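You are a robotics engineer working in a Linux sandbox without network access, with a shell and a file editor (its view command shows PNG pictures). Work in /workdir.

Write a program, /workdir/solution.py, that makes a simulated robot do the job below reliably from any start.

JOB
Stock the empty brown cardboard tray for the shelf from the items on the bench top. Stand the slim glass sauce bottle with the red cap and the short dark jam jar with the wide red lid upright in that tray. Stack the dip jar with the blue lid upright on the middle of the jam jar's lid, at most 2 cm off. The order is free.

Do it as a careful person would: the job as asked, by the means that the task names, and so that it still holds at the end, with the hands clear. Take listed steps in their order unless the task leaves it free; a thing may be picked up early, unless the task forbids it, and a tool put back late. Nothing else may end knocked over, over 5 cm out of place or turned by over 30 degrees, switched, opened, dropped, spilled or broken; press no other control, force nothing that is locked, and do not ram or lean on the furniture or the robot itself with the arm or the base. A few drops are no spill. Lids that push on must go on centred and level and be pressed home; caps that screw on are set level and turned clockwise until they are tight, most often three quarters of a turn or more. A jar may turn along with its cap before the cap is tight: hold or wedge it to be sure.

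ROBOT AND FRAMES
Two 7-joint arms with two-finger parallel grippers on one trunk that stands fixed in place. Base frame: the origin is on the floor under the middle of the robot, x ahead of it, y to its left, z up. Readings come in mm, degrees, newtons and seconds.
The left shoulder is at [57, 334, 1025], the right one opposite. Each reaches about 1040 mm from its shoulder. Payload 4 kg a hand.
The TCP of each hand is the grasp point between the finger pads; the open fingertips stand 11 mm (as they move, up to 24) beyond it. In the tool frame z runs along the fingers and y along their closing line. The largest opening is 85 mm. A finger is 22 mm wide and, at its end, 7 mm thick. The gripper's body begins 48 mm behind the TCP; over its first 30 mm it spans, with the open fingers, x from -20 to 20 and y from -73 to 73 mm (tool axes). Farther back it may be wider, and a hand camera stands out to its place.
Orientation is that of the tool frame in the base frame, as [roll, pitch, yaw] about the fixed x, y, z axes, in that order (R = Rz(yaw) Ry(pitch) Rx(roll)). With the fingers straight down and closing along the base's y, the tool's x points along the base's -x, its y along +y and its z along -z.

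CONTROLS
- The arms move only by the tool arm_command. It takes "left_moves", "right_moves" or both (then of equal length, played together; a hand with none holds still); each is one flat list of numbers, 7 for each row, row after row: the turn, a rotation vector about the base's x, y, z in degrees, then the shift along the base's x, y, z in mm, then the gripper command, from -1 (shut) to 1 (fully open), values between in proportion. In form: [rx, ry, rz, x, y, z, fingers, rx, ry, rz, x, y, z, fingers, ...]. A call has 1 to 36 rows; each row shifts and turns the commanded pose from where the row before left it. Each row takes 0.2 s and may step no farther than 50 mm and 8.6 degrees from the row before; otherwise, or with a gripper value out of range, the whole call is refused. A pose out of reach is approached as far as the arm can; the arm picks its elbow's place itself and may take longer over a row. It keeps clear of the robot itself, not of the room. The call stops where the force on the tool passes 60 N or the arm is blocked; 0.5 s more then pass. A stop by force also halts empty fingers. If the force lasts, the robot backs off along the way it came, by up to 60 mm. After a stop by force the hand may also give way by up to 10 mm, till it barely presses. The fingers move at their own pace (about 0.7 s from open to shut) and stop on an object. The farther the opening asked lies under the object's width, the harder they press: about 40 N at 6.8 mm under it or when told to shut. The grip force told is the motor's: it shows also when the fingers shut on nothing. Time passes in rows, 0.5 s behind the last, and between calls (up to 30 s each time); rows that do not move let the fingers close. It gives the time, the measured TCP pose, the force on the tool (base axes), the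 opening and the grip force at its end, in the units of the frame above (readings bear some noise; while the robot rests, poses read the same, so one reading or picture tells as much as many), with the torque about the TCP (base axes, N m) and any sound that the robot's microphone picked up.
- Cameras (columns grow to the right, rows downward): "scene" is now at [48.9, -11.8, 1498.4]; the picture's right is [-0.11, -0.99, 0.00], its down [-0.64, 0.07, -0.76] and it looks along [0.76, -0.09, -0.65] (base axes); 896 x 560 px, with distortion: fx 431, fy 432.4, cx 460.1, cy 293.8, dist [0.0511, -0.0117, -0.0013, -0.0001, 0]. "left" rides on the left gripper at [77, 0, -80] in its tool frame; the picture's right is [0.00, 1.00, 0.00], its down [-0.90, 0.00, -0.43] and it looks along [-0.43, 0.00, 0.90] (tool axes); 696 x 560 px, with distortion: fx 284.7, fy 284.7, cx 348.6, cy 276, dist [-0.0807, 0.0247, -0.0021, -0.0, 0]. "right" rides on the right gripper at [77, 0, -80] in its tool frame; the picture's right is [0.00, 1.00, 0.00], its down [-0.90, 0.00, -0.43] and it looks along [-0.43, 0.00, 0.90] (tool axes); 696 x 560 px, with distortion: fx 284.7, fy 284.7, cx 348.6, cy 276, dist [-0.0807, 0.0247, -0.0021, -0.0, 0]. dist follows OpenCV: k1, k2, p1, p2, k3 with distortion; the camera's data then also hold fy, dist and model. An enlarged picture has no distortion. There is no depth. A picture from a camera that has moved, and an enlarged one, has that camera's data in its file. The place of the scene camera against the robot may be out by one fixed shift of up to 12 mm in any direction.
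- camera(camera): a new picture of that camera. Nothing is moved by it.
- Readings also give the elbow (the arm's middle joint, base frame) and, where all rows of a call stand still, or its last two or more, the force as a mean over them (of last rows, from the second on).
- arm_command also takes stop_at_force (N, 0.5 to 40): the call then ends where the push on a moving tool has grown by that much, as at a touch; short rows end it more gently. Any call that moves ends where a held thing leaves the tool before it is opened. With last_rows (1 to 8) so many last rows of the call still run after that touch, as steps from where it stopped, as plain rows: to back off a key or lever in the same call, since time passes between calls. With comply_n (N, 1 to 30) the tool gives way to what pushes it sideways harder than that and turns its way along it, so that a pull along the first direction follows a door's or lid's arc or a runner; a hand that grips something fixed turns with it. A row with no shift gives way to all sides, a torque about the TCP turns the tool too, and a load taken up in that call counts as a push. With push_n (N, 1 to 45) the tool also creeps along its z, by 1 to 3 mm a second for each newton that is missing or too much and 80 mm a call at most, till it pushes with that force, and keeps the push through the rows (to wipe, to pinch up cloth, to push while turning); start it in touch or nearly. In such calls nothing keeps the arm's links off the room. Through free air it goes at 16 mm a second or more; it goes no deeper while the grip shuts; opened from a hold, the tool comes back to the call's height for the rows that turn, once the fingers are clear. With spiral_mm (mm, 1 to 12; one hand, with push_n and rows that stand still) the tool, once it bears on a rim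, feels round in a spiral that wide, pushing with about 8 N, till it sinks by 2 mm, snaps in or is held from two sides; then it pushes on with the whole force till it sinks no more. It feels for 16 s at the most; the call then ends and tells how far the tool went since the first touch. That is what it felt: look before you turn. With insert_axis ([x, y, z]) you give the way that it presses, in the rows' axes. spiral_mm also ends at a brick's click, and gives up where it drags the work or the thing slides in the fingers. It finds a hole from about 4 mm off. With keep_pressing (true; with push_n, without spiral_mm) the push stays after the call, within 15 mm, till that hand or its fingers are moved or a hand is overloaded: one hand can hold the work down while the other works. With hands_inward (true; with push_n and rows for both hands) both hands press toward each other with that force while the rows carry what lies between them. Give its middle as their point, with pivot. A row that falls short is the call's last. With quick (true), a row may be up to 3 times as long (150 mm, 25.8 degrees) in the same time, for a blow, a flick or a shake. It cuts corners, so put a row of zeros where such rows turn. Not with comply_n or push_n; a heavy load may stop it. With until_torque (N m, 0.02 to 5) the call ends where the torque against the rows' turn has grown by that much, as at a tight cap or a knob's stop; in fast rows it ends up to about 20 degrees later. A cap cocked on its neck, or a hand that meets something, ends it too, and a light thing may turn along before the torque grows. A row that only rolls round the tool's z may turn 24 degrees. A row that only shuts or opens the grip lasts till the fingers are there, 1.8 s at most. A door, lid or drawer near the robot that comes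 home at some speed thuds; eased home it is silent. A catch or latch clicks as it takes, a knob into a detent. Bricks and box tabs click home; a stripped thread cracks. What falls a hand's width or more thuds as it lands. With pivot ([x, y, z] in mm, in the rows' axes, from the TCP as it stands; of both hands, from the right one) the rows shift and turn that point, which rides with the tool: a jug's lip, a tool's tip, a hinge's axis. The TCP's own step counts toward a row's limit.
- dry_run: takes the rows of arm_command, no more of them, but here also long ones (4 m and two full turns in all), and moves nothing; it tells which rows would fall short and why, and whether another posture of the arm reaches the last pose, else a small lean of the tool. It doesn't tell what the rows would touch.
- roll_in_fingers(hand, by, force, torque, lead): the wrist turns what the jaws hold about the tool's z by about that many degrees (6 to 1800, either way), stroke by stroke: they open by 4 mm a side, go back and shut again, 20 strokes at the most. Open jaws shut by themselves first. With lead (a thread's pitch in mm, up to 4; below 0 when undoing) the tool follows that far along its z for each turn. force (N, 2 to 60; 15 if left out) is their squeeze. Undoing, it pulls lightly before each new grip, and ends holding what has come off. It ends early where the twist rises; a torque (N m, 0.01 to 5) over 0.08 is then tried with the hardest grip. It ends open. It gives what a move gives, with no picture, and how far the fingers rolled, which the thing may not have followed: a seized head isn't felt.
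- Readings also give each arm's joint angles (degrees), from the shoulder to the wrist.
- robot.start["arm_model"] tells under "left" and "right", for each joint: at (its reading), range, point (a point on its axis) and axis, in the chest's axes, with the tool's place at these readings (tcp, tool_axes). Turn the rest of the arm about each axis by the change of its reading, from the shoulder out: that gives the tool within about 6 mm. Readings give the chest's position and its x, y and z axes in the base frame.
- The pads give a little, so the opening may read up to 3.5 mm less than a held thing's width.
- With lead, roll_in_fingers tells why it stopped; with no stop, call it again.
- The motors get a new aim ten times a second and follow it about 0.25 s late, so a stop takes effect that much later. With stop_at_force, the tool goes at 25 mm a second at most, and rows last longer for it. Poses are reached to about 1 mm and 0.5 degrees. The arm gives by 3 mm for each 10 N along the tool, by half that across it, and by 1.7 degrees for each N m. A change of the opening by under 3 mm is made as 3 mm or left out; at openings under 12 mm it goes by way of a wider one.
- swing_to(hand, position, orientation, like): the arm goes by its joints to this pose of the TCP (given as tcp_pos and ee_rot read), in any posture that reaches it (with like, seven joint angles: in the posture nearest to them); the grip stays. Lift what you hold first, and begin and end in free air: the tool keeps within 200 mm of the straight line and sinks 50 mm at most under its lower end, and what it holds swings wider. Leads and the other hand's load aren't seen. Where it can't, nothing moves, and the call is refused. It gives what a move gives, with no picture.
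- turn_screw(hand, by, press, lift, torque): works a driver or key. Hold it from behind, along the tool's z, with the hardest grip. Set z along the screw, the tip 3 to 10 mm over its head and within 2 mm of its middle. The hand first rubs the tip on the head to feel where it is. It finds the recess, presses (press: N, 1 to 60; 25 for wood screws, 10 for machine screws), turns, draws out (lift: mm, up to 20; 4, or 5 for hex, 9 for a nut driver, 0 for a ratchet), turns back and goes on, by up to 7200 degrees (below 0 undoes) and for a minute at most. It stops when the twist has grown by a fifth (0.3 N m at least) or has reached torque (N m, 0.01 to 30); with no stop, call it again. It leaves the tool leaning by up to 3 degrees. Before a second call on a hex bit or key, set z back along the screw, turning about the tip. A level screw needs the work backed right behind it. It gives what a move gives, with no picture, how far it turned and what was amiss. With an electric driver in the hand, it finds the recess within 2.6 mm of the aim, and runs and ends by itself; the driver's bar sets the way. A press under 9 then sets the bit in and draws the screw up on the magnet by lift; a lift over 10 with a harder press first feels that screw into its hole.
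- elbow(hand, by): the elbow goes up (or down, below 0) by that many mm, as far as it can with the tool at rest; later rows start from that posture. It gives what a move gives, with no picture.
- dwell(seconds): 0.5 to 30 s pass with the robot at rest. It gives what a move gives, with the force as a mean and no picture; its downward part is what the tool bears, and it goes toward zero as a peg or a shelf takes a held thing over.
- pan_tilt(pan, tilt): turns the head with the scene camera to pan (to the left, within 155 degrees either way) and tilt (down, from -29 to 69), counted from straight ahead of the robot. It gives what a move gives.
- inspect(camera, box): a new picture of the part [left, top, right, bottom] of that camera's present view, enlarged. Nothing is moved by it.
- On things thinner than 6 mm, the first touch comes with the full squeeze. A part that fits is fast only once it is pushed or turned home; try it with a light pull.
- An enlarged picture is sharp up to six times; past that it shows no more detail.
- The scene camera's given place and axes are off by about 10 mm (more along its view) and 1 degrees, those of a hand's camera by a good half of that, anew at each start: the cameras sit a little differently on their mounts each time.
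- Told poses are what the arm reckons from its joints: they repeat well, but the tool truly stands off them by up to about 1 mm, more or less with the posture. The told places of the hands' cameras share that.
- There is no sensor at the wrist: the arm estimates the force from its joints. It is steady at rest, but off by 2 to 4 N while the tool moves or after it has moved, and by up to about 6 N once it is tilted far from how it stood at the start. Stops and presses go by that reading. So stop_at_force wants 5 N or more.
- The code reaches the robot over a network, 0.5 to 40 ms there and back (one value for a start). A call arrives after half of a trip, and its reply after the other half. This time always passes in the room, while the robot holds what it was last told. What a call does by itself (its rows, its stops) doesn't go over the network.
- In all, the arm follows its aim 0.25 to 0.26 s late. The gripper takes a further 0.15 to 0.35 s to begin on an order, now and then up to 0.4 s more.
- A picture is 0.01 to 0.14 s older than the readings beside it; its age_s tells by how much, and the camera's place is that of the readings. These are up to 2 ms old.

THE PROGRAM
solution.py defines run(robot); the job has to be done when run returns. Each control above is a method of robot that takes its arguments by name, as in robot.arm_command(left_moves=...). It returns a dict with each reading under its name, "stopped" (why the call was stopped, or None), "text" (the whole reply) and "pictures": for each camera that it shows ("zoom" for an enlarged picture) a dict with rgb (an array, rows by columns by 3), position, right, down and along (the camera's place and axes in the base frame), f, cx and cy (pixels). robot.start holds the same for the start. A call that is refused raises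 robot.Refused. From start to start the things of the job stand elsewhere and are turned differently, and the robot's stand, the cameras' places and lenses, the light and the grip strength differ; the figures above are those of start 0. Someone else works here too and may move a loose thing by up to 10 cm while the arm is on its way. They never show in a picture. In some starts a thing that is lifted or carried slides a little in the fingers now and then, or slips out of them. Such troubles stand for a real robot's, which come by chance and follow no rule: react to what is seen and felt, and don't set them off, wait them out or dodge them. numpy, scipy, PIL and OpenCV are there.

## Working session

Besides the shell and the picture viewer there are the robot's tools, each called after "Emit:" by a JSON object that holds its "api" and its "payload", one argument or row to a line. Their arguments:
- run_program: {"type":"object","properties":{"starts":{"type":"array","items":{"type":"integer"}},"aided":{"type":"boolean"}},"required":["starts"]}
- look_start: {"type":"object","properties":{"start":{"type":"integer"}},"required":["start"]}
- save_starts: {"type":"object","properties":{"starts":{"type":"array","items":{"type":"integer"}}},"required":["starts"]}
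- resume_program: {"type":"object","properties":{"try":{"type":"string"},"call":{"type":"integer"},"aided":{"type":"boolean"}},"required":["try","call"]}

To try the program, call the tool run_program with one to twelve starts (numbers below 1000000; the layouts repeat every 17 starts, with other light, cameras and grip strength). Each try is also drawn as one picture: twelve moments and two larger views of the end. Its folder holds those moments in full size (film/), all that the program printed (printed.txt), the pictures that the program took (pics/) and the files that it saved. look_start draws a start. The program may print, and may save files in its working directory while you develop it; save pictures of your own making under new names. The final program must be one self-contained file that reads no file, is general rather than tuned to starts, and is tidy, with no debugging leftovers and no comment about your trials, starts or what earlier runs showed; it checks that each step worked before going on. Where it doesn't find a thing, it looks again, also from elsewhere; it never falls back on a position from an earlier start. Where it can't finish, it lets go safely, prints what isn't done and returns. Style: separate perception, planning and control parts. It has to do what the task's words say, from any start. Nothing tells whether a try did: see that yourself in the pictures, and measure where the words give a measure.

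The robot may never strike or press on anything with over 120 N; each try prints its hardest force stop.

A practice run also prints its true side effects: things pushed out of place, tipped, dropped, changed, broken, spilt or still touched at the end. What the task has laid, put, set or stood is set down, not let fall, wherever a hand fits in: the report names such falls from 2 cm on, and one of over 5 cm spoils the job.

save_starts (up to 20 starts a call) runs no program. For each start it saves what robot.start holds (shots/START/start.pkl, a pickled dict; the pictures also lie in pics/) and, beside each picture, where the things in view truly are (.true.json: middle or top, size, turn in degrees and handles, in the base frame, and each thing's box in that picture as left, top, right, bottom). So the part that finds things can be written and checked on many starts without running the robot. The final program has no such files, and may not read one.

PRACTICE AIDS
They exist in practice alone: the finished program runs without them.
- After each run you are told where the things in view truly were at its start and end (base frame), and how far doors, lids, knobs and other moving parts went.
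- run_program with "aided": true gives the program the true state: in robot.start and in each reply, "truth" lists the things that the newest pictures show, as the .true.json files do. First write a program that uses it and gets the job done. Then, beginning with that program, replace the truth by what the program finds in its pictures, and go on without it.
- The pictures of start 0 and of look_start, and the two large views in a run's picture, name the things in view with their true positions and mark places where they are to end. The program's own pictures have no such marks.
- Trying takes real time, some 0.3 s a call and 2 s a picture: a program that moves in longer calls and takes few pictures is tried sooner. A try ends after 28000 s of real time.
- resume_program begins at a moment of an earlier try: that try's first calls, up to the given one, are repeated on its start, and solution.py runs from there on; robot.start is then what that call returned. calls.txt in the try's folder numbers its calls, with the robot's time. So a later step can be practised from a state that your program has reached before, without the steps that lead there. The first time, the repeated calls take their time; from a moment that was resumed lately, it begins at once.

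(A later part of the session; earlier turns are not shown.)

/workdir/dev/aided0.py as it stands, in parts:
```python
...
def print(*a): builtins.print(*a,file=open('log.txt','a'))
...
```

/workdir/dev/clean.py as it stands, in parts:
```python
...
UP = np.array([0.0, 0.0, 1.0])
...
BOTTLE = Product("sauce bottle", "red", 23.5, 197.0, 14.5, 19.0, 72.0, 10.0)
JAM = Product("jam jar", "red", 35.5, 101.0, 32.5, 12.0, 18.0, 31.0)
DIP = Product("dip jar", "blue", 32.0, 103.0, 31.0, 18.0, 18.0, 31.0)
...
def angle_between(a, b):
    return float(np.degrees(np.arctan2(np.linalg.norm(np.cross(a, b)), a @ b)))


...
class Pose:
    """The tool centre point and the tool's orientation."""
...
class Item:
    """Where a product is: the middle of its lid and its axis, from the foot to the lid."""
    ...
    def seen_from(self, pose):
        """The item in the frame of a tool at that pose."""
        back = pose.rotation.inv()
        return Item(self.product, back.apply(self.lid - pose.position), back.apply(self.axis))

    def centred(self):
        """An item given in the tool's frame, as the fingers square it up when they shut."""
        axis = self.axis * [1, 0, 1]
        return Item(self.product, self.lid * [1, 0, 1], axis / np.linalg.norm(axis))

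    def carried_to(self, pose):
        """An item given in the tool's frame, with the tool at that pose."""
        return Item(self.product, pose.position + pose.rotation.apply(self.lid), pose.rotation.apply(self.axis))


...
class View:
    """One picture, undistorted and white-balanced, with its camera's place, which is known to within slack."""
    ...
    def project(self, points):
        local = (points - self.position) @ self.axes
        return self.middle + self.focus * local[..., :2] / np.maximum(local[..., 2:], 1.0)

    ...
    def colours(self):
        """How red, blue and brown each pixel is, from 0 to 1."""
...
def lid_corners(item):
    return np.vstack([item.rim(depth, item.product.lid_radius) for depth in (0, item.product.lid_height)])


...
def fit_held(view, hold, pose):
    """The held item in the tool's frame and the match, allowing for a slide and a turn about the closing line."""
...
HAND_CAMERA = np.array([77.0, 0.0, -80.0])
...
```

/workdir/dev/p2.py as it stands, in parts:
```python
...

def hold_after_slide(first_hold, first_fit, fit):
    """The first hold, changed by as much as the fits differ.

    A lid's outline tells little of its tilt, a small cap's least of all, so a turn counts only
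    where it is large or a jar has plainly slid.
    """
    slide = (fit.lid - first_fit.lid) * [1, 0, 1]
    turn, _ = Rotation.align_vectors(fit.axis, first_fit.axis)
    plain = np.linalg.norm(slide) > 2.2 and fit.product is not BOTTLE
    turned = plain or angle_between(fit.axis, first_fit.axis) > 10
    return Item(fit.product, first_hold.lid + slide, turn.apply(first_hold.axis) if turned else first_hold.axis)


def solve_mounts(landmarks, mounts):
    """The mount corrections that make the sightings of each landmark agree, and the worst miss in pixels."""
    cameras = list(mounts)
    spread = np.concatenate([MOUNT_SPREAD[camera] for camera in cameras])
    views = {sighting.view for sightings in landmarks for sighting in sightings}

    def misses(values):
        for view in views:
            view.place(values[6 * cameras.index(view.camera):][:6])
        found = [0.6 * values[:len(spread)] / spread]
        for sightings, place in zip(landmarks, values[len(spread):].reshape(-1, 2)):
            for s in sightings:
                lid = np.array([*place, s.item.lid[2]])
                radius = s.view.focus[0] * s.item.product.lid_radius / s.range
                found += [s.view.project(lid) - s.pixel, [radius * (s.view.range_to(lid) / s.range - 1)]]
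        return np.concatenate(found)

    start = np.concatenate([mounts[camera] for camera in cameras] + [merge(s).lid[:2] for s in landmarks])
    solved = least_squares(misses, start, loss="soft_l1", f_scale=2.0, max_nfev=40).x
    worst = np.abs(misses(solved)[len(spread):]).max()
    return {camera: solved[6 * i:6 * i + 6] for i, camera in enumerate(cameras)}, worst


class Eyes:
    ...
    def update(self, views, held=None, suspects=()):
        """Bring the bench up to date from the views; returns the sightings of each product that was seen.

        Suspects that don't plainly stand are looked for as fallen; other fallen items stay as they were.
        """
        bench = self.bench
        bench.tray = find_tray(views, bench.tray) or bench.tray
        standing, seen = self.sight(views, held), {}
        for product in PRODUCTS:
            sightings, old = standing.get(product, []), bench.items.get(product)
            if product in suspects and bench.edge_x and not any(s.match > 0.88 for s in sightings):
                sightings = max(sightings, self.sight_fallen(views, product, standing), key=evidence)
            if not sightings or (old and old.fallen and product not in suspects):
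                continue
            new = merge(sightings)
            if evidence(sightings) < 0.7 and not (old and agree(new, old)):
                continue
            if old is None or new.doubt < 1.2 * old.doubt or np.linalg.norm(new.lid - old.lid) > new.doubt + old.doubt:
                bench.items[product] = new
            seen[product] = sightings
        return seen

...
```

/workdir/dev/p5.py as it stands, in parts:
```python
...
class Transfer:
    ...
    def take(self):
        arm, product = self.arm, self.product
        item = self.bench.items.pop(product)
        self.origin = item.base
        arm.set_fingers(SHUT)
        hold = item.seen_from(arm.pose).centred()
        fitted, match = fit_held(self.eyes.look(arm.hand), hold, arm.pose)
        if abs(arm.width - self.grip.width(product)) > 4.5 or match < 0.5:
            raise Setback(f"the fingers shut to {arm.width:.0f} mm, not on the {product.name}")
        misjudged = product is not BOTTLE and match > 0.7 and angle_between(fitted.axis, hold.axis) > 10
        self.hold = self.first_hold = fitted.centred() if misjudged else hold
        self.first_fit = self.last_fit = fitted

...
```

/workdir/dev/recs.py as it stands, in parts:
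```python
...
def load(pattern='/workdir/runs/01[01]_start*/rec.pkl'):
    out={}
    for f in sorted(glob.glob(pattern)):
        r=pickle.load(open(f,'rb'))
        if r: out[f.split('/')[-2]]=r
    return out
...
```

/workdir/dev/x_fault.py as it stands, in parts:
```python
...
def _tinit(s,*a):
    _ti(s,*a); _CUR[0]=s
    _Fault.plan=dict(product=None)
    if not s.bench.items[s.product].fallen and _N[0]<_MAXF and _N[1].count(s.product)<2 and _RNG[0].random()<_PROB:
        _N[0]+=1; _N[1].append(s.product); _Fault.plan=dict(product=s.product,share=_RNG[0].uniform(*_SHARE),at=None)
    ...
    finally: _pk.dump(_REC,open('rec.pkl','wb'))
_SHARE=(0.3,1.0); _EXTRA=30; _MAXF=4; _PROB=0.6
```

```bash
cd /workdir/runs && grep -A16 "take.set_fingers             l" 012_start110/log.txt | tail -12| cut -c1-200; echo; grep -B6 -A18 "take.set_fingers             l" 012_start113/log.txt | cut -c1-200; ls 012_start110/pics | sed -n 20,60p | tr '\n' ' '; grep -n "left_moves\|camera" 012_start110/calls.txt | cut -c1-70 | sed -n 28,50p
```

```text
       hold jam jar slid [-0.2, 0.1, 0.1] turn 5.0 foot [691.9, 6.9, 820.6]
       see sau[726.6, -140.5, 951.5]r8s9 dip[688.5, -454.1, 854.0]s9r9 ([698.0, -45.0], 80) 0.3s
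  77.0 set_down.feel                l [687, 10, 841] w68.9 g37 F-1.8   B[727, -141, 861] D[690, -455, 810] J[683, 11, 820]/13 T[697, -45, 764]
  78.5 set_down.feel                l [687, 10, 838] w68.9 g37 F0.2 STOP stopped in row 5 (left hand): the force on the tool changed by as much as was asked; the commanded p  B[727, -141, 861] D[690, 
       hold jam jar slid [-0.1, 0.0, -0.2] turn 5.6 foot [691.7, 7.6, 770.0]
  79.8 set_down.set_fingers         l [687, 9, 838] w85.3 g0 F3.7   B[727, -141, 861] D[690, -455, 810] J[674, 18, 813] T[697, -45, 764]
  81.7 set_down.back_off            l [688, 9, 922] w85.3 g0 F-0.4   B[727, -141, 861] D[690, -455, 810] J[674, 18, 813] T[697, -45, 764]
       see sau[726.6, -140.5, 951.5] jam[673.2, 19.9, 859.0]l9 dip[688.5, -454.1, 854.0] ([697.0, -45.0], 80) 0.1s
  83.7 rest.rise                    l [687, 9, 1039] w85.3 g0 F-0.4   B[727, -141, 861] D[690, -455, 810] J[674, 18, 813] T[697, -45, 764]
  86.7 withdraw.rest                l [510, 419, 1091] w85.3 g0 F-0.7   B[727, -141, 861] D[690, -455, 810] J[674, 18, 813] T[697, -45, 764]
       see sau[726.6, -140.5, 951.5]r8l5s9 jam[673.2, 19.9, 859.0]r9s9l9 dip[688.7, -454.1, 854.0]s9r9 ([697.0, -47.0], 80) 0.4s
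       cal True {'s': [5.4, 0.8, -14.4, 0.6, 0.1, 0.7], 'l': [0.1, -0.5, -12.0, -0.4, 0.0, -0.3], 'r': [2.4, 3.8, 10.6, 0.1, 0.1, -0.2]}

       cal True {'s': [8.3, -0.5, -16.9, 0.4, 0.8, -0.2], 'l': [-4.2, 0.6, -11.9, -0.1, 0.1, -0.5], 'r': [2.7, 5.4, -4.1, -0.2, -0.1, 0.2]}
       see sau[658.7, -54.9, 951.5]r8s9 jam[711.5, 252.8, 855.0]r6s9l9 dip[646.4, -349.9, 854.0]r9s9 ([614.0, 40.0], 93) 0.5s
  71.8 run.approach                 l [711, 253, 901] w85.3 g0 F-2.1   B[659, -55, 861] D[648, -350, 810] J[713, 253, 809] T[613, 40, 764]
       see sau[658.7, -54.9, 951.5]r8s9 jam[711.1, 253.1, 855.0]r5s9l9 dip[646.4, -349.9, 854.0]r8s9 ([614.0, 40.0], 93) 0.4s
  75.8 approach.feel                l [711, 253, 830] w85.3 g0 F0.0   B[659, -55, 861] D[648, -350, 810] J[713, 253, 809] T[613, 40, 764]
       see sau[658.7, -54.9, 951.5]r8s9 jam[710.7, 252.6, 855.0]r4l8 dip[646.8, -349.7, 854.0]r8s9 ([614.0, 40.0], 93) 0.4s
  78.1 take.set_fingers             l [711, 253, 830] w69.4 g42 F0.5   B[659, -55, 861] D[648, -350, 810] J[713, 253, 809] T[613, 40, 764]
  79.4 run.deliver                  l [711, 252, 882] w69.4 g43 F-1.2   B[659, -55, 861] D[648, -350, 810] J[712, 252, 861] T[613, 40, 764]
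       hold jam jar slid [0.1, -0.0, 0.5] turn 1.9 foot [710.1, 252.7, 812.4]
       see sau[658.7, -54.9, 951.5]r8s9 dip[646.6, -349.8, 854.0]r9s9 ([614.0, 40.0], 93) 0.3s
  82.6 run.deliver                  l [592, 79, 891] w69.4 g42 F-1.2   B[659, -55, 861] D[648, -350, 810] J[594, 79, 870] T[613, 40, 764]
       hold jam jar slid [0.2, -0.1, 0.6] turn 3.4 foot [591.8, 79.3, 821.5]
       see sau[658.7, -54.9, 951.5]r8s9 dip[646.9, -349.5, 854.0]r8s9 ([613.0, 40.0], 93) 0.3s
  85.6 set_down.feel                l [592, 79, 843] w69.4 g43 F-1.9   B[659, -55, 861] D[648, -350, 810] J[594, 78, 822] T[613, 40, 764]
  87.7 set_down.feel                l [593, 79, 834] w69.4 g43 F0.6 STOP stopped in row 8 (left hand): the force on the tool changed by as much as was asked; the commanded p  B[659, -55, 861] D[648, -
       hold jam jar slid [0.1, -0.1, 0.6] turn 3.5 foot [593.0, 78.7, 764.7]
  89.0 set_down.set_fingers         l [593, 79, 834] w85.3 g0 F0.8   B[659, -55, 861] D[648, -350, 810] J[595, 78, 813] T[613, 40, 764]
  90.9 set_down.back_off            l [592, 79, 916] w85.3 g0 F0.3   B[659, -55, 861] D[648, -350, 810] J[595, 78, 813] T[613, 40, 764]
       see sau[658.7, -54.9, 951.5]l4 jam[592.8, 79.1, 859.0]l9 dip[646.9, -349.5, 854.0] ([611.0, 40.0], 93) 0.1s
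  92.8 rest.rise                    l [592, 79, 1040] w85.3 g0 F0.7   B[659, -55, 861] D[648, -350, 810] J[595, 78, 813] T[613, 40, 764]
  95.1 withdraw.rest                l [510, 421, 1090] w85.3 g0 F0.0   B[659, -55, 861] D[648, -350, 810] J[595, 78, 813] T[613, 40, 764]
       see sau[658.7, -54.9, 951.5]r8l7s9 jam[592.8, 79.1, 859.0]r9s9l9 dip[646.3, -350.0, 854.0]r9s9 ([612.0, 37.0], 93) 0.5s
       cal True {'s': [13.8, 2.5, -17.4, 0.6, 0.5, -0.4], 'l': [-4.3, 0.9, -11.9, -0.0, 0.1, -0.6], 'r': [1.9, 5.4, -4.3, -0.2, 0.1, 0.3]}
       plan dip[646.3, -350.0, 854.0] goal_spot 0.0 right 31.0 30 -2 0
  98.2 run.approach                 r [646, -349, 1040] w85.3 g0 F0.5   B[659, -55, 861] D[648, -350, 810] J[595, 78, 813] T[613, 40, 764]
018_right.png 019_scene.json 019_scene.png 020_left.json 020_left.png 021_right.json 021_right.png 023_scene.json 023_scene.png 024_left.json 024_left.png 025_right.json 025_right.png 027_scene.json 027_scene.png 028_left.json 028_left.png 029_right.json 029_right.png 031_right.json 031_right.png 033_scene.json 033_scene.png 034_left.json 034_left.png 035_right.json 035_right.png 037_scene.json 037_scene.png 038_left.json 038_left.png 039_right.json 039_right.png 043_right.json 043_right.png 046_right.json 046_right.png 050_scene.json 050_scene.png 051_left.json 051_left.png 47:47 47.1 s camera
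49:49 50.6 s camera
52:52 54.5 s camera
54:54 58.5 s camera
56:56 60.9 s camera
57:57 61.3 s camera
58:58 61.4 s camera
59:59 61.5 s camera
61:61 63.1 s camera
62:62 63.2 s camera
63:63 63.2 s camera
65:65 67.3 s camera
66:66 67.3 s camera
67:67 67.4 s camera
69:69 69.8 s camera
71:71 71.0 s camera
72:72 71.1 s camera
73:73 71.2 s camera
75:75 74.0 s camera
76:76 74.1 s camera
77:77 74.1 s camera
80:80 78.6 s camera
83:83 81.8 s camera
```

```bash
cd /workdir/dev && cat > h1.py <<'E'
import json,sys
exec(open('clean.py').read())
def view(run,name,mount):
    p=json.load(open(f'/workdir/runs/{run}/pics/{name}.json')); p['rgb']=cv2.imread(f'/workdir/runs/{run}/pics/{name}.png')[...,::-1]
    return View(name[4:],p,np.array(mount),7)
def pose_of(v):
    cam=Rotation.from_matrix(np.array([[0,1,0],[-.9,0,-.43],[-.43,0,.9]]).T)
    r=v.told_axes*cam.inv(); return Pose(v.told_position-r.apply(HAND_CAMERA),r)
ims=[]
for run,name,m,lid in (('012_start110','069_left',[0.1,-0.5,-12.0,-0.4,0.0,-0.3],[703,174,855]),('012_start110','072_left',[0.1,-0.5,-12.0,-0.4,0.0,-0.3],[703,174,901])):
    v=view(run,name,m); pose=pose_of(v); hold=Item(JAM,np.array(lid,float),UP).seen_from(pose).centred()
    f,match=fit_held(v,hold,pose); print(match,f.lid-hold.lid,angle_between(f.axis,hold.axis))
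    im=np.hstack([v.rgb,np.dstack([(v.colours['red']*255).astype(np.uint8)]*3)]).copy()
    for it,c in ((hold,(0,255,0)),(f,(255,255,0))):
        h=cv2.convexHull(v.project(lid_corners(it.carried_to(pose))).astype(np.int32))
        cv2.polylines(im,[h,h+[696,0]],True,c,1)
    ims.append(im[100:])
cv2.imwrite('/tmp/m1.png',np.vstack(ims)[...,::-1])
E
python3 h1.py
```

```text
1.0 [-0.45085115  1.43539585  0.0971207 ] 2.073447693025268Traceback (most recent call last):
  File "/workdir/dev/h1.py", line 11, in <module>
    v=view(run,name,m); pose=pose_of(v); hold=Item(JAM,np.array(lid,float),UP).seen_from(pose).centred()
  File "/workdir/dev/h1.py", line 4, in view
    p=json.load(open(f'/workdir/runs/{run}/pics/{name}.json')); p['rgb']=cv2.imread(f'/workdir/runs/{run}/pics/{name}.png')[...,::-1]
                ~~~~^^^^^^^^^^^^^^^^^^^^^^^^^^^^^^^^^^^^^^^^^
FileNotFoundError: [Errno 2] No such file or directory: '/workdir/runs/012_start110/pics/072_left.json'
```

View /tmp/m1.png

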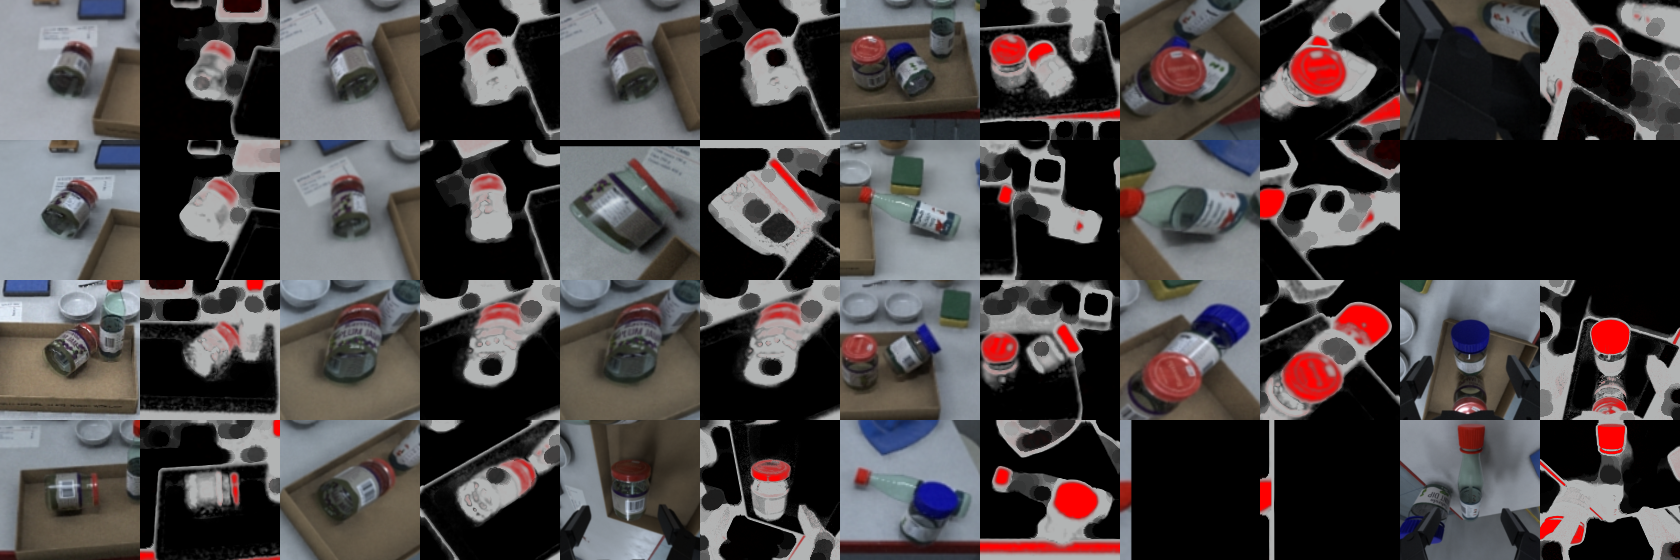

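```bash
cd /workdir/dev && grep -B3 "take.set_fingers             l" ../runs/012_start110/log.txt | cut -c1-160; ls ../runs/012_start110/pics | grep png | tail -12 | tr '\n' ' '; cat > h2.py <<'E'
exec(open('h1.py').read().split('ims=[]')[0])
v=view('012_start110','069_left',[0.1,-0.5,-12.0,-0.4,0.0,-0.3]); pose=pose_of(v)
im=np.hstack([v.rgb,np.dstack([(v.colours['red']*255).astype(np.uint8)]*3)]).copy()
rng=np.random.default_rng(0)
for i in range(10):
    hold=Item(JAM,np.array([703,174,855.])+rng.normal(0,1.5,3),UP).seen_from(pose).centred()
    f,match=fit_held(v,hold,pose); print(round(match,2),f.lid.round(1),round(angle_between(f.axis,hold.axis),1))
h=cv2.convexHull(v.project(lid_corners(f.carried_to(pose))).astype(np.int32))
cv2.polylines(im,[h,h+[696,0]],True,(0,255,0),1)
cv2.imwrite('/tmp/m1.png',im[...,::-1])
E
python3 h2.py
```

```text
       see sau[726.6, -140.5, 951.5]r8s9 jam[702.5, 174.0, 855.0]r8s9l9 dip[688.6, -454.0, 854.0]s9r9 ([697.0, -45.0], 80) 0.5s
  67.2 approach.feel                l [704, 174, 829] w85.3 g0 F0.0   B[727, -141, 861] D[690, -455, 810] J[703, 173, 809] T[697, -45, 764]
       see sau[726.6, -140.5, 951.5]r8s9 jam[702.5, 174.0, 855.0]r5l6 dip[688.6, -454.1, 854.0]s9r9 ([698.0, -45.0], 80) 0.5s
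  69.7 take.set_fingers             l [703, 174, 829] w68.9 g36 F-0.9   B[727, -141, 861] D[690, -455, 810] J[704, 174, 809] T[697, -45, 764]
115_right.png 117_scene.png 118_left.png 119_right.png 121_scene.png 122_left.png 123_right.png 126_right.png 130_right.png 133_scene.png 134_left.png 135_right.png 1.0 [-23.3   1.4  40. ] 2.0
1.0 [-23.3   1.4  40. ] 2.0
1.0 [-23.3   1.4  40. ] 2.0
1.0 [-23.3   1.4  40. ] 2.0
1.0 [-23.3   1.4  39.9] 2.2
1.0 [-23.2   1.4  39.9] 2.1
1.0 [-23.2   1.4  39.9] 2.1
1.0 [-23.3   1.4  40. ] 2.0
1.0 [-23.2   1.4  40. ] 2.0
1.0 [-23.3   1.4  40. ] 2.1
```

View /tmp/m1.png

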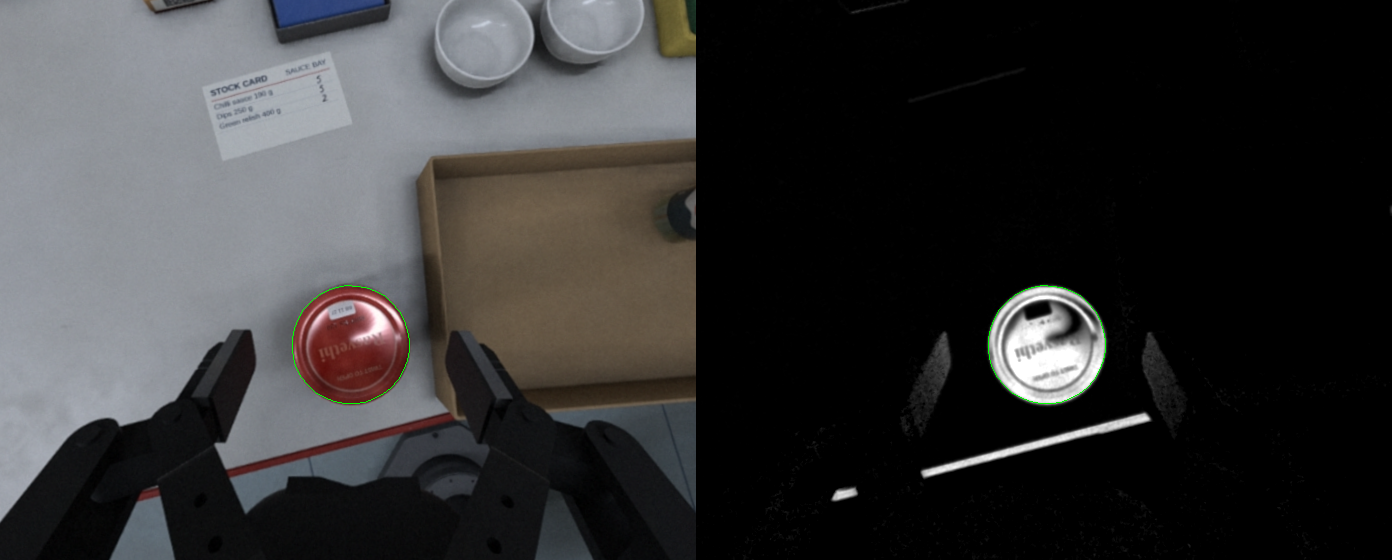

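```bash
cd /workdir/dev && cat > sub.py <<'E'
def sub(f,a,b):
    s=open(f).read(); assert s.count(a)==1,(f,a,s.count(a)); open(f,'w').write(s.replace(a,b))
def between(f,a,b,new):
    s=open(f).read(); i=s.index(a); j=s.index(b,i); open(f,'w').write(s[:i]+new+s[j:])
E
python3 - <<'E'
from sub import *
between('p2.py','def hold_after_slide','def solve_mounts','''def hold_after_slide(first_hold, first_fit, fit):
    """The first hold, changed by as much as the fits differ.

    A lid's outline tells little of its tilt, so a turn counts only as far as the lid's shift bears it out.
    What hangs by its cap stays plumb.
    """
    slide = (fit.lid - first_fit.lid) * [1, 0, 1]
    distance, lever = np.linalg.norm(slide), np.linalg.norm(first_hold.lid)
    most = distance / lever if distance > 1.5 and lever > 15 else 0.0
    turn = np.clip(np.arcsin(np.cross(first_fit.axis, fit.axis)[1]), -most, most)
    return Item(fit.product, first_hold.lid + slide, Rotation.from_euler("y", turn).apply(first_hold.axis))


''')
sub('p2.py','''            if old is None or new.doubt < 1.2 * old.doubt or np.linalg.norm(new.lid - old.lid) > new.doubt + old.doubt:
''','''            moved = old is None or np.linalg.norm(new.lid - old.lid) > 2 * new.doubt + old.doubt
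            if moved or new.doubt < 1.2 * old.doubt:
''')
sub('p5.py','''        misjudged = product is not BOTTLE and match > 0.7 and angle_between(fitted.axis, hold.axis) > 10
''','''        leaning = product is not BOTTLE and item.fallen and item.tilt < 70
        misjudged = leaning and match > 0.7 and angle_between(fitted.axis, hold.axis) > 10
''')
sub('x_fault.py',"_RNG[0].random()<_PROB:","_RNG[0].random()<_PROB[s.product]:")
sub('x_fault.py',"_SHARE=(0.3,1.0); _EXTRA=30; _MAXF=4; _PROB=0.6","_SHARE=(0.2,1.0); _EXTRA=40; _MAXF=2; _PROB={BOTTLE:0,JAM:1,DIP:0}")
E
./build.sh x_fault.py
```

```text
1369 clean.py
```

Emit:
{"api": "run_program", "payload": {
  "starts": [120,121,122,123,124,125,126,127],
  "aided": true
}}

```text
start 120: the program ran to its end; ended at 185 s after 187 calls; force stops 0; side effects: jam s was dropped, not set down; small jam jar was let fall 10 cm into its place; picture: runs/013_start120/film.png
truly, at the start (base frame, mm): red chilli sauce bottle middle [769.0, -216.0, 857.0], turned -73.0 degrees; delivery tray top [709.0, 64.0, 764.0], turned -89.0 degrees; small jam jar middle [683.0, 387.0, 809.0], turned -162.0 degrees; mint dip jar middle [629.0, -320.0, 810.0], turned 105.0 degrees; small jam lid middle [683.0, 387.0, 855.0], turned -162.0 degrees; cardboard delivery tray middle [709.0, 64.0, 782.0], turned -89.0 degrees
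truly, at the end (base frame, mm): red chilli sauce bottle middle [757.0, -29.0, 861.0], turned -58.0 degrees; delivery tray top [709.0, 64.0, 764.0], turned -88.0 degrees; small jam jar middle [689.0, 105.0, 813.0], turned -123.0 degrees; mint dip jar middle [688.0, 107.0, 915.0], turned 138.0 degrees; small jam lid middle [689.0, 105.0, 859.0], turned -123.0 degrees; mint dip lid middle [688.0, 107.0, 960.0], turned 138.0 degrees
truly, parts that move: relish carton front flap turns from 0 (shut) to 150 (open) degrees: -0 at the start, -0 to -0 on the way, -0 at the end; spray bottle trigger turns from 0 (shut) to 20 (open) degrees: -0 at the start, -0 to -0 on the way, -0 at the end; relish carton right flap turns from 0 (shut) to 150 (open) degrees: -0 at the start, -0 to -0 on the way, -0 at the end; power switch slides from 0 (shut) to 10 (open) mm: 10 at the start, 10 to 10 on the way, 10 at the end; clear key slides from 0 (shut) to 3 (open) mm: -0 at the start, -0 to -0 on the way, -0 at the end; print key slides from 0 (shut) to 3 (open) mm: -0 at the start, -0 to -0 on the way, -0 at the end; left stock cupboard door turns from 0 (shut) to 108 (open) degrees: 0 at the start, 0 to 0 on the way, 0 at the end; right stock cupboard door turns from 0 (shut) to 108 (open) degrees: 0 at the start, 0 to 0 on the way, 0 at the end
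Looking again: the left arm stopped short: the held thing left the tool.
Looking again: the left arm stopped short: the held thing left the tool.
Done: the bottle and the jam jar stand in the tray, and the dip jar stands on the jam jar, 3 mm off its middle.

start 121: the program ran to its end; ended at 187 s after 188 calls; force stops 0; side effects: none; picture: runs/013_start121/film.png
truly, at the start (base frame, mm): red chilli sauce bottle middle [706.0, -438.0, 857.0], turned 64.0 degrees; delivery tray top [659.0, 111.0, 764.0], turned 0.0 degrees; small jam jar middle [705.0, 325.0, 809.0], turned -15.0 degrees; mint dip jar middle [590.0, -270.0, 810.0], turned -33.0 degrees; small jam lid middle [705.0, 325.0, 855.0], turned -15.0 degrees; mint dip lid middle [590.0, -270.0, 854.0], turned -33.0 degrees; red chilli sauce cap middle [706.0, -438.0, 948.0], turned 64.0 degrees; cardboard delivery tray middle [659.0, 111.0, 782.0], turned 0.0 degrees
truly, at the end (base frame, mm): red chilli sauce bottle middle [752.0, 68.0, 861.0], turned 103.0 degrees; delivery tray top [659.0, 111.0, 764.0], turned 0.0 degrees; small jam jar middle [634.0, 148.0, 813.0], turned -92.0 degrees; mint dip jar middle [636.0, 151.0, 915.0], turned 0.0 degrees; small jam lid middle [634.0, 148.0, 859.0], turned -92.0 degrees; mint dip lid middle [636.0, 151.0, 960.0], turned 0.0 degrees; red chilli sauce cap middle [752.0, 68.0, 952.0], turned 103.0 degrees
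truly, parts that move: spray bottle trigger turns from 0 (shut) to 20 (open) degrees: -0 at the start, -0 to -0 on the way, -0 at the end; relish carton front flap turns from 0 (shut) to 150 (open) degrees: -0 at the start, -0 to -0 on the way, -0 at the end; clear key slides from 0 (shut) to 3 (open) mm: -0 at the start, -0 to -0 on the way, -0 at the end; power switch slides from 0 (shut) to 10 (open) mm: 10 at the start, 10 to 10 on the way, 10 at the end; print key slides from 0 (shut) to 3 (open) mm: -0 at the start, -0 to -0 on the way, -0 at the end; left stock cupboard door turns from 0 (shut) to 108 (open) degrees: 0 at the start, 0 to 0 on the way, 0 at the end; right stock cupboard door turns from 0 (shut) to 108 (open) degrees: 0 at the start, 0 to 0 on the way, 0 at the end
Looking again: the jam jar doesn't show in the fingers.
Looking again: the left arm stopped short: the held thing left the tool.
Done: the bottle and the jam jar stand in the tray, and the dip jar stands on the jam jar, 2 mm off its middle.

start 122: the program ran to its end; ended at 231 s after 182 calls; force stops 0; side effects: jam s tipped; delivery tray was pushed out of place; picture: runs/013_start122/film.png
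truly, at the start (base frame, mm): red chilli sauce bottle middle [644.0, -180.0, 857.0], turned -133.0 degrees; delivery tray top [617.0, 86.0, 764.0], turned -81.0 degrees; small jam jar middle [682.0, 328.0, 809.0], turned 75.0 degrees; mint dip jar middle [659.0, -284.0, 810.0], turned -96.0 degrees; small jam lid middle [682.0, 328.0, 855.0], turned 75.0 degrees; red chilli sauce cap middle [644.0, -180.0, 948.0], turned -133.0 degrees; mint dip lid middle [659.0, -284.0, 854.0], turned -96.0 degrees; cardboard delivery tray middle [617.0, 86.0, 782.0], turned -81.0 degrees
truly, at the end (base frame, mm): red chilli sauce bottle middle [521.0, 26.0, 861.0], turned -169.0 degrees; delivery tray top [548.0, 124.0, 764.0], turned -132.0 degrees; small jam jar middle [622.0, 121.0, 799.0], turned -34.0 degrees; mint dip jar middle [659.0, -284.0, 810.0], turned -96.0 degrees; small jam lid middle [596.0, 82.0, 800.0], turned -34.0 degrees; mint dip lid middle [659.0, -284.0, 854.0], turned -96.0 degrees; red chilli sauce cap middle [521.0, 26.0, 952.0], turned -169.0 degrees; cardboard delivery tray middle [548.0, 124.0, 782.0], turned -132.0 degrees
truly, parts that move: relish carton front flap turns from 0 (shut) to 150 (open) degrees: -0 at the start, -0 to -0 on the way, -0 at the end; clear key slides from 0 (shut) to 3 (open) mm: -0 at the start, -0 to -0 on the way, -0 at the end; print key slides from 0 (shut) to 3 (open) mm: -0 at the start, -0 to -0 on the way, -0 at the end; power switch slides from 0 (shut) to 10 (open) mm: 10 at the start, 10 to 10 on the way, 10 at the end; left stock cupboard door turns from 0 (shut) to 108 (open) degrees: 0 at the start, 0 to 0 on the way, 0 at the end
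Looking again: the left arm stopped short: the held thing left the tool.
Looking again: the fingers didn't get round the jam jar.
Looking again: the right arm stopped short: out of reach.
Looking again: the right arm stopped short: out of reach.
Looking again: the right arm stopped short: out of reach.
Looking again: the right arm stopped short: out of reach.
Not done: the jam jar is not upright in the tray; the dip jar is not stacked on the jam jar in the tray.

start 123: the program ran to its end; ended at 184 s after 187 calls; force stops 0; side effects: none; picture: runs/013_start123/film.png
truly, at the start (base frame, mm): red chilli sauce bottle middle [737.0, -319.0, 857.0], turned 44.0 degrees; delivery tray top [666.0, -39.0, 764.0], turned -86.0 degrees; small jam jar middle [623.0, 329.0, 809.0], turned -169.0 degrees; mint dip jar middle [635.0, -385.0, 810.0], turned -91.0 degrees; small jam lid middle [623.0, 329.0, 855.0], turned -169.0 degrees
truly, at the end (base frame, mm): red chilli sauce bottle middle [718.0, -130.0, 861.0], turned 60.0 degrees; delivery tray top [666.0, -39.0, 764.0], turned -86.0 degrees; small jam jar middle [636.0, -4.0, 813.0], turned -96.0 degrees; mint dip jar middle [634.0, -5.0, 915.0], turned -55.0 degrees; small jam lid middle [636.0, -4.0, 859.0], turned -96.0 degrees; red chilli sauce cap middle [718.0, -130.0, 952.0], turned 60.0 degrees
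truly, parts that move: spray bottle trigger turns from 0 (shut) to 20 (open) degrees: -0 at the start, -0 to -0 on the way, -0 at the end; relish carton front flap turns from 0 (shut) to 150 (open) degrees: -0 at the start, -0 to -0 on the way, -0 at the end; left stock cupboard door turns from 0 (shut) to 108 (open) degrees: 0 at the start, 0 to 0 on the way, 0 at the end; right stock cupboard door turns from 0 (shut) to 108 (open) degrees: 0 at the start, 0 to 0 on the way, 0 at the end
Looking again: the left arm stopped short: the held thing left the tool.
Looking again: the left arm stopped short: the held thing left the tool.
Done: the bottle and the jam jar stand in the tray, and the dip jar stands on the jam jar, 4 mm off its middle.

start 124: the program ran to its end; ended at 165 s after 162 calls; force stops 0; side effects: none; picture: runs/013_start124/film.png
truly, at the start (base frame, mm): red chilli sauce bottle middle [767.0, -257.0, 857.0], turned -149.0 degrees; delivery tray top [620.0, -17.0, 764.0], turned -84.0 degrees; small jam jar middle [705.0, 344.0, 809.0], turned -110.0 degrees; mint dip jar middle [635.0, -371.0, 810.0], turned 30.0 degrees; small jam lid middle [705.0, 344.0, 855.0], turned -110.0 degrees
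truly, at the end (base frame, mm): red chilli sauce bottle middle [675.0, -110.0, 861.0], turned -135.0 degrees; delivery tray top [620.0, -17.0, 764.0], turned -84.0 degrees; small jam jar middle [598.0, 16.0, 813.0], turned -22.0 degrees; mint dip jar middle [596.0, 18.0, 915.0], turned 67.0 degrees; small jam lid middle [598.0, 16.0, 859.0], turned -22.0 degrees; red chilli sauce cap middle [675.0, -110.0, 952.0], turned -135.0 degrees; mint dip lid middle [596.0, 18.0, 960.0], turned 67.0 degrees
truly, parts that move: relish carton front flap turns from 0 (shut) to 150 (open) degrees: -0 at the start, -0 to -0 on the way, -0 at the end; spray bottle trigger turns from 0 (shut) to 20 (open) degrees: -0 at the start, -0 to -0 on the way, -0 at the end; relish carton right flap turns from 0 (shut) to 150 (open) degrees: -0 at the start, -0 to -0 on the way, -0 at the end; clear key slides from 0 (shut) to 3 (open) mm: -0 at the start, -0 to -0 on the way, -0 at the end; print key slides from 0 (shut) to 3 (open) mm: -0 at the start, -0 to -0 on the way, -0 at the end; power switch slides from 0 (shut) to 10 (open) mm: 10 at the start, 10 to 10 on the way, 10 at the end; left stock cupboard door turns from 0 (shut) to 108 (open) degrees: 0 at the start, 0 to 0 on the way, 0 at the end; check scale tare button slides from 0 (shut) to 2 (open) mm: -0 at the start, -0 to -0 on the way, -0 at the end
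Looking again: the left arm stopped short: the held thing left the tool.
Done: the bottle and the jam jar stand in the tray, and the dip jar stands on the jam jar, 3 mm off its middle.

start 125: the program ran to its end; ended at 206 s after 207 calls; force stops 0; side effects: none; picture: runs/013_start125/film.png
truly, at the start (base frame, mm): red chilli sauce bottle middle [585.0, -401.0, 857.0], turned 88.0 degrees; delivery tray top [604.0, -31.0, 764.0], turned 1.0 degrees; small jam jar middle [661.0, 156.0, 809.0], turned 148.0 degrees; mint dip jar middle [532.0, -283.0, 810.0], turned 9.0 degrees; small jam lid middle [661.0, 156.0, 855.0], turned 148.0 degrees; red chilli sauce cap middle [585.0, -401.0, 948.0], turned 88.0 degrees; mint dip lid middle [532.0, -283.0, 854.0], turned 9.0 degrees; cardboard delivery tray middle [604.0, -31.0, 782.0], turned 1.0 degrees
truly, at the end (base frame, mm): red chilli sauce bottle middle [696.0, -77.0, 861.0], turned 117.0 degrees; delivery tray top [604.0, -36.0, 764.0], turned 2.0 degrees; small jam jar middle [587.0, -6.0, 813.0], turned -18.0 degrees; mint dip jar middle [588.0, -4.0, 915.0], turned 40.0 degrees; small jam lid middle [587.0, -6.0, 859.0], turned -18.0 degrees; red chilli sauce cap middle [696.0, -77.0, 952.0], turned 117.0 degrees; mint dip lid middle [588.0, -4.0, 960.0], turned 40.0 degrees; microfibre cloth middle [829.0, -399.0, 773.0], its own corners [[839.0, -330.0, 763.0], [908.0, -427.0, 774.0], [835.0, -513.0, 778.0], [715.0, -352.0, 763.0]], 56% lying open
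truly, parts that move: relish carton front flap turns from 0 (shut) to 150 (open) degrees: -0 at the start, -0 to -0 on the way, -0 at the end; left stock cupboard door turns from 0 (shut) to 108 (open) degrees: 0 at the start, 0 to 0 on the way, 0 at the end; clear key slides from 0 (shut) to 3 (open) mm: -0 at the start, -0 to -0 on the way, -0 at the end; print key slides from 0 (shut) to 3 (open) mm: -0 at the start, -0 to -0 on the way, -0 at the end; power switch slides from 0 (shut) to 10 (open) mm: 10 at the start, 10 to 10 on the way, 10 at the end; label printer hood turns from 0 (shut) to 100 (open) degrees: -0 at the start, -0 to -0 on the way, -0 at the end; check scale tare button slides from 0 (shut) to 2 (open) mm: -0 at the start, -0 to -0 on the way, -0 at the end; right stock cupboard door turns from 0 (shut) to 108 (open) degrees: 0 at the start, 0 to 0 on the way, 0 at the end
Looking again: the left arm stopped short: the held thing left the tool.
Done: the bottle and the jam jar stand in the tray, and the dip jar stands on the jam jar, 1 mm off its middle.

start 126: the program ran to its end; ended at 181 s after 183 calls; force stops 0; side effects: none; picture: runs/013_start126/film.png
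truly, at the start (base frame, mm): red chilli sauce bottle middle [665.0, -438.0, 857.0], turned 147.0 degrees; delivery tray top [750.0, 0.0, 764.0], turned -90.0 degrees; small jam jar middle [801.0, 236.0, 809.0], turned 178.0 degrees; mint dip jar middle [758.0, -460.0, 810.0], turned -91.0 degrees; small jam lid middle [801.0, 236.0, 855.0], turned 178.0 degrees; red chilli sauce cap middle [665.0, -438.0, 948.0], turned 147.0 degrees
truly, at the end (base frame, mm): red chilli sauce bottle middle [801.0, -87.0, 861.0], turned 176.0 degrees; delivery tray top [750.0, 0.0, 764.0], turned -90.0 degrees; small jam jar middle [725.0, 41.0, 813.0], turned 163.0 degrees; mint dip jar middle [724.0, 42.0, 915.0], turned -51.0 degrees; small jam lid middle [725.0, 41.0, 859.0], turned 163.0 degrees
truly, parts that move: relish carton front flap turns from 0 (shut) to 150 (open) degrees: -0 at the start, -0 to -0 on the way, -0 at the end; clear key slides from 0 (shut) to 3 (open) mm: -0 at the start, -0 to -0 on the way, -0 at the end; print key slides from 0 (shut) to 3 (open) mm: -0 at the start, -0 to -0 on the way, -0 at the end; power switch slides from 0 (shut) to 10 (open) mm: 10 at the start, 10 to 10 on the way, 10 at the end; left stock cupboard door turns from 0 (shut) to 108 (open) degrees: 0 at the start, 0 to 0 on the way, 0 at the end; spray bottle trigger turns from 0 (shut) to 20 (open) degrees: -0 at the start, -0 to -0 on the way, -0 at the end; right stock cupboard door turns from 0 (shut) to 108 (open) degrees: 0 at the start, 0 to 0 on the way, 0 at the end
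Looking again: the left arm stopped short: the held thing left the tool.
Looking again: the left arm stopped short: the held thing left the tool.
Done: the bottle and the jam jar stand in the tray, and the dip jar stands on the jam jar, 2 mm off its middle.

start 127: the program ran to its end; ended at 159 s after 154 calls; force stops 0; side effects: jam s was dropped, not set down; small jam jar was let fall 8 cm into its place; picture: runs/013_start127/film.png
truly, at the start (base frame, mm): red chilli sauce bottle middle [652.0, -248.0, 857.0], turned 105.0 degrees; delivery tray top [697.0, -45.0, 764.0], turned -100.0 degrees; small jam jar middle [703.0, 173.0, 809.0], turned 92.0 degrees; mint dip jar middle [690.0, -455.0, 810.0], turned -98.0 degrees; small jam lid middle [703.0, 173.0, 855.0], turned 92.0 degrees; red chilli sauce cap middle [652.0, -248.0, 948.0], turned 105.0 degrees
truly, at the end (base frame, mm): red chilli sauce bottle middle [726.0, -142.0, 861.0], turned 113.0 degrees; delivery tray top [697.0, -45.0, 764.0], turned -100.0 degrees; small jam jar middle [686.0, 3.0, 813.0], turned 100.0 degrees; mint dip jar middle [682.0, 4.0, 915.0], turned -56.0 degrees; small jam lid middle [686.0, 3.0, 859.0], turned 100.0 degrees; red chilli sauce cap middle [726.0, -142.0, 952.0], turned 113.0 degrees
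truly, parts that move: left stock cupboard door turns from 0 (shut) to 108 (open) degrees: 0 at the start, 0 to 0 on the way, 0 at the end; right stock cupboard door turns from 0 (shut) to 108 (open) degrees: 0 at the start, 0 to 0 on the way, 0 at the end
Looking again: the left arm stopped short: the held thing left the tool.
Done: the bottle and the jam jar stand in the tray, and the dip jar stands on the jam jar, 5 mm off its middle.
```

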